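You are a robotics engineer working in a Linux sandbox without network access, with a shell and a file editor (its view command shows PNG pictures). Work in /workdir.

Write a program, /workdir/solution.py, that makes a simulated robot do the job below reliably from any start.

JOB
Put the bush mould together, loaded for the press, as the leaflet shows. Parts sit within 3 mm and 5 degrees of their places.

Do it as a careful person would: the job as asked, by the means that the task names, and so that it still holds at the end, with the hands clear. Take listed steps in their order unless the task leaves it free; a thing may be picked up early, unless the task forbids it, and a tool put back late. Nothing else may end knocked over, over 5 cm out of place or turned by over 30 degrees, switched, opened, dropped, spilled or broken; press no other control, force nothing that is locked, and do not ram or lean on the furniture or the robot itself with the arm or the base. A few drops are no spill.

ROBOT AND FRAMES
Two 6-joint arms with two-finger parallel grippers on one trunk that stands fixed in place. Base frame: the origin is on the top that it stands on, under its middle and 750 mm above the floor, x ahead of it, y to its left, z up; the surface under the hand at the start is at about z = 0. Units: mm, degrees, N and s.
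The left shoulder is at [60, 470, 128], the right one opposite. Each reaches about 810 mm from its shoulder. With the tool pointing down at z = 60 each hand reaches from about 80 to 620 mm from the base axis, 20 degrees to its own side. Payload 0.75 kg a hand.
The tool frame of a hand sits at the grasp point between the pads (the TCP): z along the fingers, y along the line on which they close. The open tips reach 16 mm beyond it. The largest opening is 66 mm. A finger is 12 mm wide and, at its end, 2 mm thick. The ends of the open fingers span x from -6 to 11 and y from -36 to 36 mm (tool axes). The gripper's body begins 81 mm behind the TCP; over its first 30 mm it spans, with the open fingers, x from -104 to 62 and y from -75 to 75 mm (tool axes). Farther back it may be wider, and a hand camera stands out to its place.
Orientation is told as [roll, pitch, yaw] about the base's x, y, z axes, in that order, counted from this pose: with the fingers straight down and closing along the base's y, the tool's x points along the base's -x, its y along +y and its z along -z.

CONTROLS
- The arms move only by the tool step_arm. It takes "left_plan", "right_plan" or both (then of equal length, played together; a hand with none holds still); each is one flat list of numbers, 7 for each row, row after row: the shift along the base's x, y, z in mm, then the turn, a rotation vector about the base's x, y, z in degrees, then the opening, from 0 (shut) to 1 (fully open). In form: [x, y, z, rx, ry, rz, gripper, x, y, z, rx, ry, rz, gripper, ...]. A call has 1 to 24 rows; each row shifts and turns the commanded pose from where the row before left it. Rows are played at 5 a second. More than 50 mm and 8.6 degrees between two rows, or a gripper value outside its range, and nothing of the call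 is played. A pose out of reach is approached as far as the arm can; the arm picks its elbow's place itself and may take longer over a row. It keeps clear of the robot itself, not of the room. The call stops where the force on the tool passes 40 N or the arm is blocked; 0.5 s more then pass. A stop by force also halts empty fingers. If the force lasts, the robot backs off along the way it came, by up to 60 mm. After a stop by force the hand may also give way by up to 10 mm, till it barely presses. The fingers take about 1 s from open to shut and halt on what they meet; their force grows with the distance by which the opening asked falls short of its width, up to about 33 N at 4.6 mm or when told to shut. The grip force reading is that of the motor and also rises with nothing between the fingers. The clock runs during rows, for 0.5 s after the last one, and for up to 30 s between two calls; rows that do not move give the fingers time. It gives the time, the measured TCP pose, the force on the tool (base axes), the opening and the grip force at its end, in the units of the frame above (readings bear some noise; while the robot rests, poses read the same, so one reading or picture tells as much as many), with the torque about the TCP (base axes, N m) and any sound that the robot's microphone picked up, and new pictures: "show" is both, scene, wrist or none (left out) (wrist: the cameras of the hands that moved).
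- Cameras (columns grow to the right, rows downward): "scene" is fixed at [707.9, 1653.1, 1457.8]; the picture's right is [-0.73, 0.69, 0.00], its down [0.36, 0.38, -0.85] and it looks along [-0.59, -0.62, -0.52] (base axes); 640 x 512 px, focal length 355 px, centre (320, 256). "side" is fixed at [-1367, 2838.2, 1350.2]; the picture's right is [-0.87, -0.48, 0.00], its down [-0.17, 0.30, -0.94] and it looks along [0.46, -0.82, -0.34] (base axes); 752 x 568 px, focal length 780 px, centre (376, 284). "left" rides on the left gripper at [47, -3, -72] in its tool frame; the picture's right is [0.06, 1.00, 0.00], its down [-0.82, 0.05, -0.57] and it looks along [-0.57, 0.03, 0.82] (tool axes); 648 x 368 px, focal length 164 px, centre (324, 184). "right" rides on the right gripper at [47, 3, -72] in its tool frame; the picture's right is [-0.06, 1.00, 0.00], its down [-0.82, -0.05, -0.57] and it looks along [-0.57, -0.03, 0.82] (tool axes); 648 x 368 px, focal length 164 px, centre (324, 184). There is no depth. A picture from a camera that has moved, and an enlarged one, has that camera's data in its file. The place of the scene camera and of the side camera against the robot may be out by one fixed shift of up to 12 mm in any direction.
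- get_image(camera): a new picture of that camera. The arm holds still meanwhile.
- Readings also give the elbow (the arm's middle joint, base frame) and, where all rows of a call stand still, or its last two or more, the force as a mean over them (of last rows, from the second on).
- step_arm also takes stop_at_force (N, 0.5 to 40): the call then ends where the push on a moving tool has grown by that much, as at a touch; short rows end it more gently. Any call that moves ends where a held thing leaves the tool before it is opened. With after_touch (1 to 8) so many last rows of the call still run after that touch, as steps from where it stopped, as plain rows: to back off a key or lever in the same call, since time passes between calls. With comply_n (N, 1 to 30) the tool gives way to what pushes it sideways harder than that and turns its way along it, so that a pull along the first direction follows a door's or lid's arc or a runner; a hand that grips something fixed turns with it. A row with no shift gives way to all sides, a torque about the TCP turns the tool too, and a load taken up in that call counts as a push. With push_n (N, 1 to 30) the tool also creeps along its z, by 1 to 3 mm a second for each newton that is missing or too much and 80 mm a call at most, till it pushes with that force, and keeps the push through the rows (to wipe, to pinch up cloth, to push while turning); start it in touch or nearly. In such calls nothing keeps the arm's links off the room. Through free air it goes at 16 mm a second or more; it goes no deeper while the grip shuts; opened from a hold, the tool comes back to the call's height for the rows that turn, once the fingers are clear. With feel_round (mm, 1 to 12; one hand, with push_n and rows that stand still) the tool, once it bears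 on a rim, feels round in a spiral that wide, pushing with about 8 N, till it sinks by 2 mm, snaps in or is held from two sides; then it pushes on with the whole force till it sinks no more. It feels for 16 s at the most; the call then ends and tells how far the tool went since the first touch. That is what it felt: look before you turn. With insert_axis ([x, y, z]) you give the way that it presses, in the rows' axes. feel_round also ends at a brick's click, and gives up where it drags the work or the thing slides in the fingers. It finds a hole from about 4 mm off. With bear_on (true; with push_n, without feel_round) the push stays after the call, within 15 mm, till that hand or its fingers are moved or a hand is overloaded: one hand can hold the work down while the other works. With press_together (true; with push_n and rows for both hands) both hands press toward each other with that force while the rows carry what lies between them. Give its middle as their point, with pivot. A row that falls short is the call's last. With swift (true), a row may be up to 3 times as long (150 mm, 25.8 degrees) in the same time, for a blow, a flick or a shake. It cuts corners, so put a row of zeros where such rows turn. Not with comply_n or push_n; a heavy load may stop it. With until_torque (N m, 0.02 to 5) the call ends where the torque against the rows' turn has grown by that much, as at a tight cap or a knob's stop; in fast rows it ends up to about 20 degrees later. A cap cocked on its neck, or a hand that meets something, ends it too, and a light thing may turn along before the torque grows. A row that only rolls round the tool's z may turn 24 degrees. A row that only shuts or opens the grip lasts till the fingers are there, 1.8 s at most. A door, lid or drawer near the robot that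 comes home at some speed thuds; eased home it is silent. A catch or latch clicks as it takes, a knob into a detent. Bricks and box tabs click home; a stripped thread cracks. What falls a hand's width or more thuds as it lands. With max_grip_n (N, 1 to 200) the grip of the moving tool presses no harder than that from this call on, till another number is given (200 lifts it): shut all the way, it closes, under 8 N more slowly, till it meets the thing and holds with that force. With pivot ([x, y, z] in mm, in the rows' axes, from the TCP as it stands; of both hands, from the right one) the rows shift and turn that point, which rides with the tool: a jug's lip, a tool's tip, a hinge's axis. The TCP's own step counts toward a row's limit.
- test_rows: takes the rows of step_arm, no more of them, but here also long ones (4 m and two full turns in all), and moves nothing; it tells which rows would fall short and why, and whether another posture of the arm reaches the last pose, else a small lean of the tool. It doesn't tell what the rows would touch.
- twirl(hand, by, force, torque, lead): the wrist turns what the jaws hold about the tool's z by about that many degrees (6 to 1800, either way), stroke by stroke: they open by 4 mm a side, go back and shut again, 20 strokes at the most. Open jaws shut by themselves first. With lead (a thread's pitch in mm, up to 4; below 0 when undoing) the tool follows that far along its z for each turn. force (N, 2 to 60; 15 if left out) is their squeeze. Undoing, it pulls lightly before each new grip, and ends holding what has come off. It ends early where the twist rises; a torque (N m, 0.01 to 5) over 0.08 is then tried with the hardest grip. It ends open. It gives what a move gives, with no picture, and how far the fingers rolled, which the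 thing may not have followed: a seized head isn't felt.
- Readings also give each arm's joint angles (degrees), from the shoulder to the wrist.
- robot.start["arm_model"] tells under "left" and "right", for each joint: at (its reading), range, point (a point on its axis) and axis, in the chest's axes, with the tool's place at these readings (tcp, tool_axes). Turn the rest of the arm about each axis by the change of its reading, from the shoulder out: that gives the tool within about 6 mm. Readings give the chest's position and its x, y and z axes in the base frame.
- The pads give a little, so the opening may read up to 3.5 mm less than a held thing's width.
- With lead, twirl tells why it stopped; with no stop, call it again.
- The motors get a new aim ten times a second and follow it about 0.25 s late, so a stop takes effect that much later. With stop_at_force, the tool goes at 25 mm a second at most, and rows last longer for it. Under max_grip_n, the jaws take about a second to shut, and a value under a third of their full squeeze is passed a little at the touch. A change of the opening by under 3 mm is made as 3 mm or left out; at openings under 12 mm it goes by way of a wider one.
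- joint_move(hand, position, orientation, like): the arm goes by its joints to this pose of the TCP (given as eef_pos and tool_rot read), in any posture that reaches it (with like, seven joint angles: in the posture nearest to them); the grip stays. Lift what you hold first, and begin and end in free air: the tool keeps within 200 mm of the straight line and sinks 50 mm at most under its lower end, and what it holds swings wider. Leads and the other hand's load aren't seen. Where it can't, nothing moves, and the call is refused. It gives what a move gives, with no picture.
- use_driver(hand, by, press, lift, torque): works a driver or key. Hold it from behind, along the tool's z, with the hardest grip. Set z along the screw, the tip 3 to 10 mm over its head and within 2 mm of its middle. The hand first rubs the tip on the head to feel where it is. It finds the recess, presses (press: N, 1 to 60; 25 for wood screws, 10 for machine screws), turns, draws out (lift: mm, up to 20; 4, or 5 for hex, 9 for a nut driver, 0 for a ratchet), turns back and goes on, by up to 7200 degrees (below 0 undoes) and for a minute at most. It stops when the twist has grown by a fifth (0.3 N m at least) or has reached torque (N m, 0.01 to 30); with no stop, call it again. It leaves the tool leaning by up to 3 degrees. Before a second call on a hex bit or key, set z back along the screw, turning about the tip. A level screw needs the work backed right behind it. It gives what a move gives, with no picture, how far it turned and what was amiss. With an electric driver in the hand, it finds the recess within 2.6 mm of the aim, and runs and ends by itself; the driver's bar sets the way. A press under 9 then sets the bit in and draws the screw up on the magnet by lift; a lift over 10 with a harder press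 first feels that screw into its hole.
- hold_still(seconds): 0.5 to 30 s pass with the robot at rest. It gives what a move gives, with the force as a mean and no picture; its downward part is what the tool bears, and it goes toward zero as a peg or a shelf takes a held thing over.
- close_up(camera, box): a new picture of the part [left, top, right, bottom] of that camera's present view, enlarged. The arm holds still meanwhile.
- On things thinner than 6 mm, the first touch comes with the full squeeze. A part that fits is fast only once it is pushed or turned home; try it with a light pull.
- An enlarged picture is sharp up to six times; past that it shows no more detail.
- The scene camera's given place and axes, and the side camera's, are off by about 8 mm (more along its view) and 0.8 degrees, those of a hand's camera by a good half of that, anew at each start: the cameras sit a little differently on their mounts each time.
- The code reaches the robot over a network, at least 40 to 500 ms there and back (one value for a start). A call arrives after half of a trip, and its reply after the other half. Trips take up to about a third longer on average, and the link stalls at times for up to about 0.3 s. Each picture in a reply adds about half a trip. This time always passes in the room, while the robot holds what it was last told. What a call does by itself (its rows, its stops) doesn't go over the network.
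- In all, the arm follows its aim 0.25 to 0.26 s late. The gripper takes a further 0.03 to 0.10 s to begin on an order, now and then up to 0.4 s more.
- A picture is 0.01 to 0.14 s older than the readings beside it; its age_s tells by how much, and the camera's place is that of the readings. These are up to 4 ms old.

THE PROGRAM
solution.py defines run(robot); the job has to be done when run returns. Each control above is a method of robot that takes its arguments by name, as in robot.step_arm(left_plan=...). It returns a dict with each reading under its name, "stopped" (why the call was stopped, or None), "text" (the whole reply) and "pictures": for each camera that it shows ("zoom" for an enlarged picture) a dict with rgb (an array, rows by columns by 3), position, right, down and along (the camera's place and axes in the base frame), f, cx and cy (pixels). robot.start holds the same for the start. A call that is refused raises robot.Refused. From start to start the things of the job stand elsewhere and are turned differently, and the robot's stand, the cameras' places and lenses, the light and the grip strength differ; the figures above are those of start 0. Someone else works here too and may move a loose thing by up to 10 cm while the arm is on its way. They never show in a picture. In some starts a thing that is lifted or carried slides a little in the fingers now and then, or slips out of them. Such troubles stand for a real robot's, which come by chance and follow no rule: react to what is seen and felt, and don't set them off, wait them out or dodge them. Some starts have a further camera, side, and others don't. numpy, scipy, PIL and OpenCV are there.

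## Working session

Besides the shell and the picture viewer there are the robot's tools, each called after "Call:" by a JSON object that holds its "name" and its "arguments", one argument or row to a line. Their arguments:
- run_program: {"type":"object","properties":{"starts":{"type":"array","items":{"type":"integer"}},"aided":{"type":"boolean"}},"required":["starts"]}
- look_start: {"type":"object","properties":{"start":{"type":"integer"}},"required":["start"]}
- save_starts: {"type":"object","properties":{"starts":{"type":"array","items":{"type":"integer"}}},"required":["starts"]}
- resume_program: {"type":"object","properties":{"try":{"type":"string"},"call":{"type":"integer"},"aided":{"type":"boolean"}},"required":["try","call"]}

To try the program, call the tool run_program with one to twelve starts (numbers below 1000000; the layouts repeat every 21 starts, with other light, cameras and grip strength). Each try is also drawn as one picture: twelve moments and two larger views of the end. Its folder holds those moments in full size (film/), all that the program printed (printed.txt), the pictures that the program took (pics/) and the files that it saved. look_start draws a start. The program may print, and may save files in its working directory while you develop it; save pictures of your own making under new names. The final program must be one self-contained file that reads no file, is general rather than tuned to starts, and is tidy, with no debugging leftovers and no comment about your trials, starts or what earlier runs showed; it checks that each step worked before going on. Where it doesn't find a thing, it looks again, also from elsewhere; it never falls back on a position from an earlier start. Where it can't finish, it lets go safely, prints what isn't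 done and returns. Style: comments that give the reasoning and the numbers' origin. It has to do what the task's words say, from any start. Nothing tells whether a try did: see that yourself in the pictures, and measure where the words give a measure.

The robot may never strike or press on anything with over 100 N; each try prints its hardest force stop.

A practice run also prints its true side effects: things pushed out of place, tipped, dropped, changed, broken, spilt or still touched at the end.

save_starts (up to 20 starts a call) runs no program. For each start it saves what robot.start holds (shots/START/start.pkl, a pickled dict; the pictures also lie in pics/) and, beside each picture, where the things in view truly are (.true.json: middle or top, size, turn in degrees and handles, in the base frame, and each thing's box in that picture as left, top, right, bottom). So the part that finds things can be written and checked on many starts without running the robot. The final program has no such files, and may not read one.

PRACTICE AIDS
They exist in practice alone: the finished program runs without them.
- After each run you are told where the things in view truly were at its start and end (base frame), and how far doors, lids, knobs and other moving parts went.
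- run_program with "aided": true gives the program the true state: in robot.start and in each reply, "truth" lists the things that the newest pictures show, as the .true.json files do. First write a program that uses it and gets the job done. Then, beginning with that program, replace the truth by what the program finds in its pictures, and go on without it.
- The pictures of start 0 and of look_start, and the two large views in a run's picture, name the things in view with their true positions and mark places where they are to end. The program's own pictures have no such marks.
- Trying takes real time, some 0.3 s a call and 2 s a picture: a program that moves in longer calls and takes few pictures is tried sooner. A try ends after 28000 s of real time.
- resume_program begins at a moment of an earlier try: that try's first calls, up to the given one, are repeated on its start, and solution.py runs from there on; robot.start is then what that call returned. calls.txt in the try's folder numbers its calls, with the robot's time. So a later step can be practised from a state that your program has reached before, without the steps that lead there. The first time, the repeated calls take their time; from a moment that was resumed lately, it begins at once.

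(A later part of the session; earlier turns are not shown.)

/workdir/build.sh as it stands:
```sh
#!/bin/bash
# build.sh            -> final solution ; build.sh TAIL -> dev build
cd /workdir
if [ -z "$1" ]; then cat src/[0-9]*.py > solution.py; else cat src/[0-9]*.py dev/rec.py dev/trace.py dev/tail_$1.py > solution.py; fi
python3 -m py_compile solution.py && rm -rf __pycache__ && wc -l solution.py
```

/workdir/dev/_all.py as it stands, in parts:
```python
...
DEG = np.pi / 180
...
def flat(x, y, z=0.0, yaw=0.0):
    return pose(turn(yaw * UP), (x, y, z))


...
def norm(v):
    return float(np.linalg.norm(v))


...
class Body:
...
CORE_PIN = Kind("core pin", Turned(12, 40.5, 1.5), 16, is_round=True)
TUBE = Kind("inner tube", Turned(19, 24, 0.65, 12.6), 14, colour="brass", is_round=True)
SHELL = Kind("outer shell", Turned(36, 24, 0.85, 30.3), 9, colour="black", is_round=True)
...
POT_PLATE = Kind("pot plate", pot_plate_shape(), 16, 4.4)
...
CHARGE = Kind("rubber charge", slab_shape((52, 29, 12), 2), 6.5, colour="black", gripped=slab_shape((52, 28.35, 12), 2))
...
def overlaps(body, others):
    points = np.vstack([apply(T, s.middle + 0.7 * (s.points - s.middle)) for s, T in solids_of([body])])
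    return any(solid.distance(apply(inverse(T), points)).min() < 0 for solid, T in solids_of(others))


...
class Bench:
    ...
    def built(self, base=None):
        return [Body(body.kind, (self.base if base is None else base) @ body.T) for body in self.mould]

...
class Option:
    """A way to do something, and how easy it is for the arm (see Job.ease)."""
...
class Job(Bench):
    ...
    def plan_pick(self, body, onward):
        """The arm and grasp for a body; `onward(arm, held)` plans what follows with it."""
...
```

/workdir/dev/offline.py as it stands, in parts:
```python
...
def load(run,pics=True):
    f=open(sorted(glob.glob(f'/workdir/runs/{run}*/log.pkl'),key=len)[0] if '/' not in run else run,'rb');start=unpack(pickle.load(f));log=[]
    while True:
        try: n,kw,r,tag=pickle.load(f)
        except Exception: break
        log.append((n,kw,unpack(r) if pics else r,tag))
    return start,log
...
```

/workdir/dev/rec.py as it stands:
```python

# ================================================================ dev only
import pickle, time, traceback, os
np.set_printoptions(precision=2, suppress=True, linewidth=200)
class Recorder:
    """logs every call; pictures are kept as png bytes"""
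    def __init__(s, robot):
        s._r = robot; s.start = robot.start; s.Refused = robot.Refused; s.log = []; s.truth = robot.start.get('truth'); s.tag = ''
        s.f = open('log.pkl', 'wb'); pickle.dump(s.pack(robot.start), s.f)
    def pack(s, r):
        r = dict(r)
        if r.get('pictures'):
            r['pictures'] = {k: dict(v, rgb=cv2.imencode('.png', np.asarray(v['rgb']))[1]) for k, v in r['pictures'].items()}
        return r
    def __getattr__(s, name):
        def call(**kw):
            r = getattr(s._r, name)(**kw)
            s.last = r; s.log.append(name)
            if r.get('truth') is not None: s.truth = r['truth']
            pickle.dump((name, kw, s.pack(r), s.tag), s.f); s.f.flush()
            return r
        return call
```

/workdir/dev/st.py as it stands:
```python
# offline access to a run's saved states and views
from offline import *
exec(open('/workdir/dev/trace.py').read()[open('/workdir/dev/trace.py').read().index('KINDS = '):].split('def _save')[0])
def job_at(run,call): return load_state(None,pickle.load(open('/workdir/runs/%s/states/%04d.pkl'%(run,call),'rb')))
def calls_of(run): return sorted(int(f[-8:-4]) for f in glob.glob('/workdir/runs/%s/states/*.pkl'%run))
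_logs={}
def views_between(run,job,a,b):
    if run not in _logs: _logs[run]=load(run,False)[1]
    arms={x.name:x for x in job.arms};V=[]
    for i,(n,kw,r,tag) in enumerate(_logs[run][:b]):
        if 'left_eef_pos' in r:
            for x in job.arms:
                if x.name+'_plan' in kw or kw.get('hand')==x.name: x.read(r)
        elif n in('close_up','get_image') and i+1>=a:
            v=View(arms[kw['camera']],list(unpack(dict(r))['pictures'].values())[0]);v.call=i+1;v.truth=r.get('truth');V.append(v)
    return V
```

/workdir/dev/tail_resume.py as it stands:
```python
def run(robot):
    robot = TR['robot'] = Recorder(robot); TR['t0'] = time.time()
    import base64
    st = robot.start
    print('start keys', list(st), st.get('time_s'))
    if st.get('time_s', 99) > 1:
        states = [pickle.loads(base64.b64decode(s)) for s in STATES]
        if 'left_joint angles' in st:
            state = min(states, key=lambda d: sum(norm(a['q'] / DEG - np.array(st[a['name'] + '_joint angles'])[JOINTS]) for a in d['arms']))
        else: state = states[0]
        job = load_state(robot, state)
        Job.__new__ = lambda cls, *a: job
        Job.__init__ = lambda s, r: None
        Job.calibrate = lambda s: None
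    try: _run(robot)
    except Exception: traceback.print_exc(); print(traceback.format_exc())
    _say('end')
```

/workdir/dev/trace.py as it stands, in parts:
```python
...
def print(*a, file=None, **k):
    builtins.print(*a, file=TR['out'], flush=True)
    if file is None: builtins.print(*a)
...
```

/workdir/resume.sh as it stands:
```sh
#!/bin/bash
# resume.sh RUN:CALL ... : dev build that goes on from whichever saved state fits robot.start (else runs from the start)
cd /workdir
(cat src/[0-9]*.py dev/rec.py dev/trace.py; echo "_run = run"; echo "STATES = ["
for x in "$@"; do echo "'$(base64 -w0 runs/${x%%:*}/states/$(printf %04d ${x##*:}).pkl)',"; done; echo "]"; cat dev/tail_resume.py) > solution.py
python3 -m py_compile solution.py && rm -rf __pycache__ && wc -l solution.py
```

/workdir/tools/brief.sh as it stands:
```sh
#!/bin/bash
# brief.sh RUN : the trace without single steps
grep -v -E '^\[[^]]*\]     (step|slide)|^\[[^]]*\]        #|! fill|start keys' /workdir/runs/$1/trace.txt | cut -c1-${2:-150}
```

```bash
cd /workdir/dev; cat > t22.py <<'E'
from st import *
j=job_at('023_start4',362)
kind={'s':SHELL,'t':TUBE,'c':CORE_PIN,'r':CHARGE,'p':POT_PLATE}[sys.argv[1]]
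j.loose=[];j.scenery=[]
spot=(200,200)
print(kind.name)
ys=range(520,-540,-40)
print('     '+''.join('%5d'%y for y in ys))
for x in range(660,-140,-40):
    row=''
    for y in ys:
        b=Body(kind,flat(x,y,0,float(sys.argv[2])*DEG)@kind.rest)
        if overlaps(b,j.built()+j.own[:1]) or min(norm(np.array([x-60,y-s*470])) for s in(1,-1))<75: row+='    #';continue
        j.loose=[b]
        p=j.plan_pick(b,lambda arm,held: Option(21))
        row+='%5s'%('-' if not p else '%d%s'%(min(9,(2*p.ease-21)/2.2),p.arm.name[0]))
    print('%5d'%x+row,flush=True)
E
python3 t22.py t 0 > /tmp/a.txt & python3 t22.py r 0 > /tmp/b.txt; wait; cat /tmp/a.txt /tmp/b.txt
python3 - <<'E'
import glob,json,collections
import numpy as np
P=collections.defaultdict(list)
for f in glob.glob('/workdir/shots/*/pics/*scene.true.json'):
    d=json.load(open(f))
    for t in (d if isinstance(d,list) else d.get('things',[])):
        p=t.get('middle') or t.get('top');P[t['name'].rstrip('0123456789 _')].append(p)
for k,v in P.items():
    v=np.array(v);print(k,len(v),v.min(0),v.max(0))
E
```

```text
inner tube
       520  480  440  400  360  320  280  240  200  160  120   80   40    0  -40  -80 -120 -160 -200 -240 -280 -320 -360 -400 -440 -480 -520
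  660   7l   8l   8l   7l   7l   8l   7l   7l   7l   6l    -    -    -    -    -    -    -   6r   7r   7r   7r   8r   7r   7r   8r   8r   8r
  620   8l   8l   8l   8l   8l   8l   8l   7l   8l   7l   7l   6l    -    -    -   6r   7r   7r   8r   7r   8r   8r   8r   8r   8r   8r   8r
  580   9l   9l   9l   9l   9l   9l   8l   8l   8l   7l   8l   6l   6l    -   6r   6r   8r   7r   8r   8r   8r   9r   9r   9r   9r   9r   9r
  540   9l   9l   9l   9l   9l   9l   9l   9l   8l   8l   8l   8l   6l   7r   6r   8r   8r   8r   9r   9r   9r   9r   9r   9r   9r   9r   9r
  500   9l   9l   9l   9l   9l   9l   9l   9l   9l   9l   8l   8l   8l   7r   8r   8r   8r   9r   9r   9r   9r   9r   9r   9r   9r   9r   9r
  460   9l   9l   9l   9l   9l   9l   9l   9l   9l   9l   9l   8l   8l   8l   8r   8r   9r   9r   9r   9r   9r   9r   9r   9r   9r   9r   9r
  420   9l   9l   9l   9l   9l   9l   9l   9l   9l   9l   9l   9l   8l   8r   8r   9r   9r   9r   9r   9r   9r   9r   9r   9r   9r   9r   9r
  380   9l   9l   9l   9l   9l   9l   9l   9l   9l   9l   9l   9l   9l   8r   9r   9r   9r   9r   9r   9r   9r   9r   9r   9r   9r   9r   9r
  340   9l   9l   9l   9l   9l   9l   9l   9l   9l   9l   9l   9l   9l   9r   9r   9r   9r   9r   9r   9r   9r   9r   9r   9r   9r   9r   9r
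  300   9l   9l   9l   9l   9l   9l   9l   9l   9l   9l   8l   6l   4l    -    #    #   8r   9r   9r   9r   9r   9r   9r   9r   9r   9r   9r
  260   9l   9l   9l   9l   9l   9l   9l   9l   9l   9l    #    #    #    #    #    #   5r   9r   9r   9r   9r   9r   9r   9r   9r   9r   9r
  220   9l   7l   8l   6l   9l   9l   9l   9l   9l   9l    #    #    #    #    #    #   5r   9r   9r   9r   9r   9r   9r   7r   8r   7r   9r
  180    -    -    -   4l   8l   9l   9l   9l   9l   9l   8l    -   5r   7l   8l   8r   9r   9r   9r   9r   9r   9r   8r   4r    -    -    -
  140    -    -    -    -   4l   6l   9l   9l   9l   9l   9l   9l   9r   9r   9r   9r   9r   9r   9r   9r   9r   7r   4r    -    -    -    -
  100    #    #    #    -    -   5l   9l   9l   9l   9l   9l   9l   9r   8r   9l   9r   9r   9r   9r   9r   9r   5r    -    -    #    #    #
   60    #    #    #    #    -   8l   9l   9l   9l   9l   9l   8l   6l   3r   6r   8r   9r   9r   9r   9r   9r   8r    -    #    #    #    #
   20    #    #    #    -    -   5l   9l   9l   9l   9l   9l   6l    #    #    #   6r   9r   9r   9r   9r   9r   5r    -    -    #    #    #
  -20    -    -    -    -   4l   7l   9l   9l   9l   9l   9l   5l    #    #    #   5r   9r   9r   9r   9r   9r   6r   4r    -    -    -    -
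  -60    -    -    -   3l   8l   9l   9l   9l   9l   9l   9l   8r   7l    -   7r   8l   9r   9r   9r   9r   9r   9r   8r   3r    -    -    -
 -100    -    -    -   6l   8l   9l   9l   9l   9l   9l   9l   9l   8l   7l   8l   9r   9r   9r   9r   9r   9r   9r   8r   6r    -    -    -
rubber charge
       520  480  440  400  360  320  280  240  200  160  120   80   40    0  -40  -80 -120 -160 -200 -240 -280 -320 -360 -400 -440 -480 -520
  660   8l   8l   8l   7l   7l   8l   7l   6l   7l   5l    -    -    -    -    -    -    -   5r   7r   6r   7r   8r   7r   7r   8r   8r   8r
  620   8l   8l   8l   8l   8l   8l   8l   7l   7l   6l   6l    -    -    -    -    -   6r   6r   7r   7r   8r   8r   8r   8r   8r   8r   8r
  580   9l   9l   9l   9l   9l   9l   8l   8l   8l   7l   7l   6l    -    -    -   6r   7r   7r   8r   8r   9r   9r   9r   9r   9r   9r   9r
  540   9l   9l   9l   9l   9l   9l   9l   9l   9l   8l   8l   7l   6l    -   6r   7r   8r   8r   9r   9r   9r   9r   9r   9r   9r   9r   9r
  500   9l   9l   9l   9l   9l   9l   9l   9l   9l   9l   8l   8l   7l   6r   7r   8r   8r   9r   9r   9r   9r   9r   9r   9r   9r   9r   9r
  460   9l   9l   9l   9l   9l   9l   9l   9l   9l   9l   9l   8l   8l   7r   8r   8r   9r   9r   9r   9r   9r   9r   9r   9r   9r   9r   9r
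  420   9l   9l   9l   9l   9l   9l   9l   9l   9l   9l   9l   9l   8l   8r   8r   9r   9r   9r   9r   9r   9r   9r   9r   9r   9r   9r   9r
  380   9l   9l   9l   9l   9l   9l   9l   9l   9l   9l   9l   9l   9l   8r   9r   9r   9r   9r   9r   9r   9r   9r   9r   9r   9r   9r   9r
  340   9l   9l   9l   9l   9l   9l   9l   9l   9l   9l   9l   9l   9l   9r   9r   9r   9r   9r   9r   9r   9r   9r   9r   9r   9r   9r   9r
  300   9l   9l   9l   9l   9l   9l   9l   9l   9l   9l   6l    #    #    #    #    #   7r   9r   9r   9r   9r   9r   9r   9r   9r   9r   9r
  260   9l   9l   9l   9l   9l   9l   9l   9l   9l   9l    #    #    #    #    #    #   5r   9r   9r   9r   9r   9r   9r   9r   9r   9r   9r
  220   9l   6l   7l   9l   9l   9l   9l   9l   9l   9l    #    #    #    #    #    #   6r   9r   9r   9r   9r   9r   9r   9r   7r   6r   9r
  180    -    -    -    -   7l   9l   9l   9l   9l   9l    #    #    #   7l   7l   8r   9r   9r   9r   9r   9r   9r   7r    -    -    -    -
  140    -    -    -    -    -   8l   9l   9l   9l   9l   9l   9l   9r   9r   9r   9r   9r   9r   9r   9r   9r   8r    -    -    -    -    -
  100    #    #    #    -    -   8l   9l   9l   9l   9l   9l   9l   7r   8r   7r   9r   9r   9r   9r   9r   9r   5r    -    -    #    #    #
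   60    #    #    #    #    -   8l   9l   9l   9l   9l   9l   8l   5r    #   5l   8r   9r   9r   9r   9r   9r   8r    -    #    #    #    #
   20    #    #    #    -    -   8l   9l   9l   9l   9l   7l   6l    #    #    #   6r   7r   9r   9r   9r   9r   5r    -    -    #    #    #
  -20    -    -    -    -    -   8l   9l   9l   9l   9l   7l   6l    #    #    #   6r   7r   9r   9r   9r   9r   8r    -    -    -    -    -
  -60    -    -    -    -   6l   9l   9l   9l   9l   9l   9l   8l   6l    #   6r   8r   9r   9r   9r   9r   9r   9r   6r    -    -    -    -
 -100    -    -    -   6l   8l   9l   9l   9l   9l   9l   9l   8l   6l   8l   8r   9r   9r   9r   9r   9r   9r   9r   8r   6r    -    -    -Traceback (most recent call last):
  File "<stdin>", line 9, in <module>
    return umr_minimum(a, axis, None, out, keepdims, initial, where)
TypeError: '<=' not supported between instances of 'NoneType' and 'NoneType'
```

```bash
cd /workdir; ./resume.sh 023_start4:362
```

```text
1917 solution.py
```

Call:
{"name": "resume_program", "arguments": {
  "try": "023_start4",
  "call": 362,
  "aided": true
}}

```text
start 4: the program ran to its end; ended at 982 s after 169 calls; force stops 0; side effects: none; picture: runs/024_start4/film.png
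truly, at the start (base frame, mm): mould base middle [242.0, 5.0, 12.0], turned -84.0 degrees; guide pin middle [406.0, 111.0, 50.0], turned -92.0 degrees; guide pin middle [397.0, -97.0, 50.0], turned -92.0 degrees; core pin middle [237.0, 155.0, 20.0], turned -12.0 degrees; inner tube middle [162.0, 257.0, 12.0], turned -78.0 degrees; outer shell middle [11.0, 126.0, 12.0], turned -148.0 degrees; core pin middle [311.0, 209.0, 20.0], turned 98.0 degrees; inner tube middle [81.0, 18.0, 12.0], turned -87.0 degrees; outer shell middle [346.0, 357.0, 12.0], turned 122.0 degrees; core pin middle [154.0, -14.0, 20.0], turned 13.0 degrees; inner tube middle [265.0, 228.0, 12.0], turned -139.0 degrees; outer shell middle [374.0, 188.0, 12.0], turned 175.0 degrees; cavity plate middle [74.0, -236.0, 12.0], turned -44.0 degrees; pot plate middle [253.0, -283.0, 10.0], turned -90.0 degrees; rubber charge middle [101.0, 145.0, 6.0], turned -116.0 degrees; rubber charge middle [461.0, 262.0, 6.0], turned 96.0 degrees
truly, at the end (base frame, mm): mould base middle [242.0, 5.0, 12.0], turned -84.0 degrees; guide pin middle [233.0, 90.0, 51.0], turned -95.0 degrees; guide pin middle [252.0, -81.0, 51.0], turned -73.0 degrees; outer shell middle [237.0, 51.0, 36.0], turned -97.0 degrees; core pin middle [247.0, -42.0, 27.0], turned 60.0 degrees; outer shell middle [247.0, -42.0, 36.0], turned 60.0 degrees; inner tube middle [242.0, 5.0, 36.0], turned -160.0 degrees; outer shell middle [243.0, 4.0, 36.0], turned 154.0 degrees; cavity plate middle [242.0, 5.0, 36.0], turned -84.0 degrees; pot plate middle [242.0, 4.0, 58.0], turned -84.0 degrees; rubber charge middle [246.0, -24.0, 58.0], turned -84.0 degrees; rubber charge middle [239.0, 32.0, 58.0], turned -84.0 degrees; plunger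 plate middle [243.0, 5.0, 75.0], turned 96.0 degrees; set button middle [251.0, 407.0, 6.0], turned -80.0 degrees; set button middle [185.0, 407.0, 6.0], turned -40.0 degrees; set button middle [251.0, 471.0, 6.0], turned -105.0 degrees
start keys ['stopped', 'text', 'time_s', 'left_eef_pos', 'left_tool_rot', 'left_contact_force', 'left_wrist_torque', 'left_opening', 'left_grasp_force', 'left_joint angles', 'left_elbow', 'right_eef_pos', 'right_tool_rot', 'right_contact_force', 'right_wrist_torque', 'right_opening', 'right_grasp_force', 'right_joint angles', 'right_elbow', 'chest position', 'chest axes', 'head pan, tilt', '3.76 times; it has an f, cx and cy of its own', 'truth', 'pictures', 'arm_model'] 649.9
Trying again: the left arm was stopped: left hand out of reach, approached as far as the arm can: row 14 (row 14: the arm would meet the robot's body; short by 13.0 mm and 3.0 degrees).
The mould is together and loaded.
```

```bash
cd /workdir; tools/brief.sh 024_start4 260 | head -30; python3 - <<'E'
import glob,json,collections
import numpy as np
P=collections.defaultdict(list)
fs=glob.glob('/workdir/shots/*/pics/*.true.json')
print(len(fs)); d=json.load(open(fs[0])); print(str(d)[:400])
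E
```

```text
[  32   62s] stock: missing [] [244.6   5.4] [('pin block', [404, 8, 10]), ('leaflet', [457, -10, 2]), ('pot plate', [255, -282, 10]), ('plunger plate', [386, -273, 11]), ('rubber charge', [464, 264, 5]), ('rubber charge', [103, 146, 6]), ('outer shell', [-63,
[  32   62s] PLAN outer shell -47.0 left from [-63. 120.] ease 21.2/21.2 lean 0 
[  34   81s]   ! travel the left arm was stopped: left hand out of reach, approached as far as the arm can: row 14 (row 14: the arm would meet the robot's body; short by 13.0 mm and 3.0 degrees) 
[  34   81s]   ! pick the left arm was stopped: left hand out of reach, approached as far as the arm can: row 14 (row 14: the arm would meet the robot's body; short by 13.0 mm and 3.0 degrees) 
Trying again: the left arm was stopped: left hand out of reach, approached as far as the arm can: row 14 (row 14: the arm would meet the robot's body; short by 13.0 mm and 3.0 degrees).
[  34   81s] PLAN outer shell -47.0 left from [-63. 120.] ease 21.2/21.2 lean 0 
[  39   90s]   look [ 0.1 -0.  -1.3] deg [-1.2 -0.7 -0.1] mm #0 merits 0.58/333
[  47   98s]   picked: opening 34.2 off [0.1 0.1 0.4] deg [ 0.1 -0.  -1.4] mm
[  50  110s]   in hand [ 0. -0.  0.] deg [-0.   0.   0.6] mm
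[  50  110s]   aim: base [-0.1 -0.1  0. ] deg [ 0.3 -1.4 -0.7] mm #1 merits 0.53/325 0.65/331 0.73/87 [ 66.  22.  85.   2.  74. -19.]
[  55  123s]   enter: True
[  58  134s]   lower: True [0.1 0.1 0.2] deg [-0.3 -0.1 -1.4] mm F [-0.7  0.6  7.7]
[  63  152s]   SITS outer shell [-0.1  0.1 -0. ] deg [-0.  -0.1 -0. ] mm home 0.62 raised 0.60
[  63  153s] PLAN pot plate 0.0 right from [ 255. -282.] ease 21.1/21.1 lean 0 
[  66  159s]   look [ 0.6 -0.1 -0. ] deg [ 0.8  1.1 -0.8] mm #3 merits 0.84/349
[  73  166s]   picked: opening 55.8 off [ 0.1 -0.3  0.5] deg [-0.3 -0.  -0.5] mm
[  76  175s]   in hand [ 0.  -0.1 -0.2] deg [ 0.4 -0.1 -0.5] mm
[  76  175s]   aim: base [-0.2 -0.2 -0. ] deg [-0.2 -0.5 -0.5] mm #4 merits 0.83/333 0.65/1554 [ 83.  22.  70.   0.  88. -13.]
[  87  195s]   enter: True
[  95  226s]   lower: True [ 0.4 -0.1  0.2] deg [0.  0.2 0.1] mm F [ 0.4  1.4 -0.2]
[ 100  244s]   SITS pot plate [-0.9 -0.3 -0.2] deg [ 0.3  0.  -0.5] mm home 0.81 raised 0.82
[ 100  245s] PLAN rubber charge 28.5 left from [103. 146.] ease 20.9/20.7 lean 0 
[ 104  252s]   look [ 0.1 -0.1 -0.2] deg [-0.5 -1.4 -0.2] mm #6 merits 0.82/103
[ 110  258s]   picked: opening 27.4 off [0.1 0.  0.1] deg [ 0.5 -0.  -0.8] mm
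[ 112  264s]   in hand [ 0.   0.1 -0. ] deg [-0.   0.1  0.2] mm
[ 112  264s]   aim: base [ 0.2 -0.3 -0. ] deg [ 0.4 -1.3 -0.9] mm #7 merits 0.68/84 0.75/149 0.75/99 [ 67.  27.  76.   2.  78. -19.]
[ 119  278s]   SITS rubber charge [0.1 0.  0. ] deg [-0.5  0.1  0.2] mm home 0.62 raised 0.67
[ 119  278s] PLAN rubber charge -28.5 left from [464. 264.] ease 19.4/21.2 lean 0 
[ 123  287s]   look [-0. -0.  0.] deg [-0.  -0.2  0.6] mm #9 merits 0.82/97
[ 129  294s]   picked: opening 27.4 off [ 0.1 -0.1 -0.1] deg [ 0.3 -0.  -0.6] mm
79
{'time_s': 0.0, 'things': [{'name': 'mould base', 'centre': [307.0, -39.0, 12.0], 'size': [220.0, 90.0, 24.0], 'yaw': -80.0, 'tilt': 0, 'foot_top_z': [0.0, 24.0], 'box': [170, 390, 231, 429]}, {'name': 'guide pin', 'centre': [415.0, 74.0, 50.0], 'size': [16.0, 16.0, 87.0], 'yaw': -90.0, 'tilt': 0, 'foot_top_z': [6.0, 93.0], 'box': [184, 421, 193, 440]}, {'name': 'guide pin', 'centre': [415.0, -134
```

```bash
cd /workdir; ./build.sh job
```

```text
1902 solution.py
```

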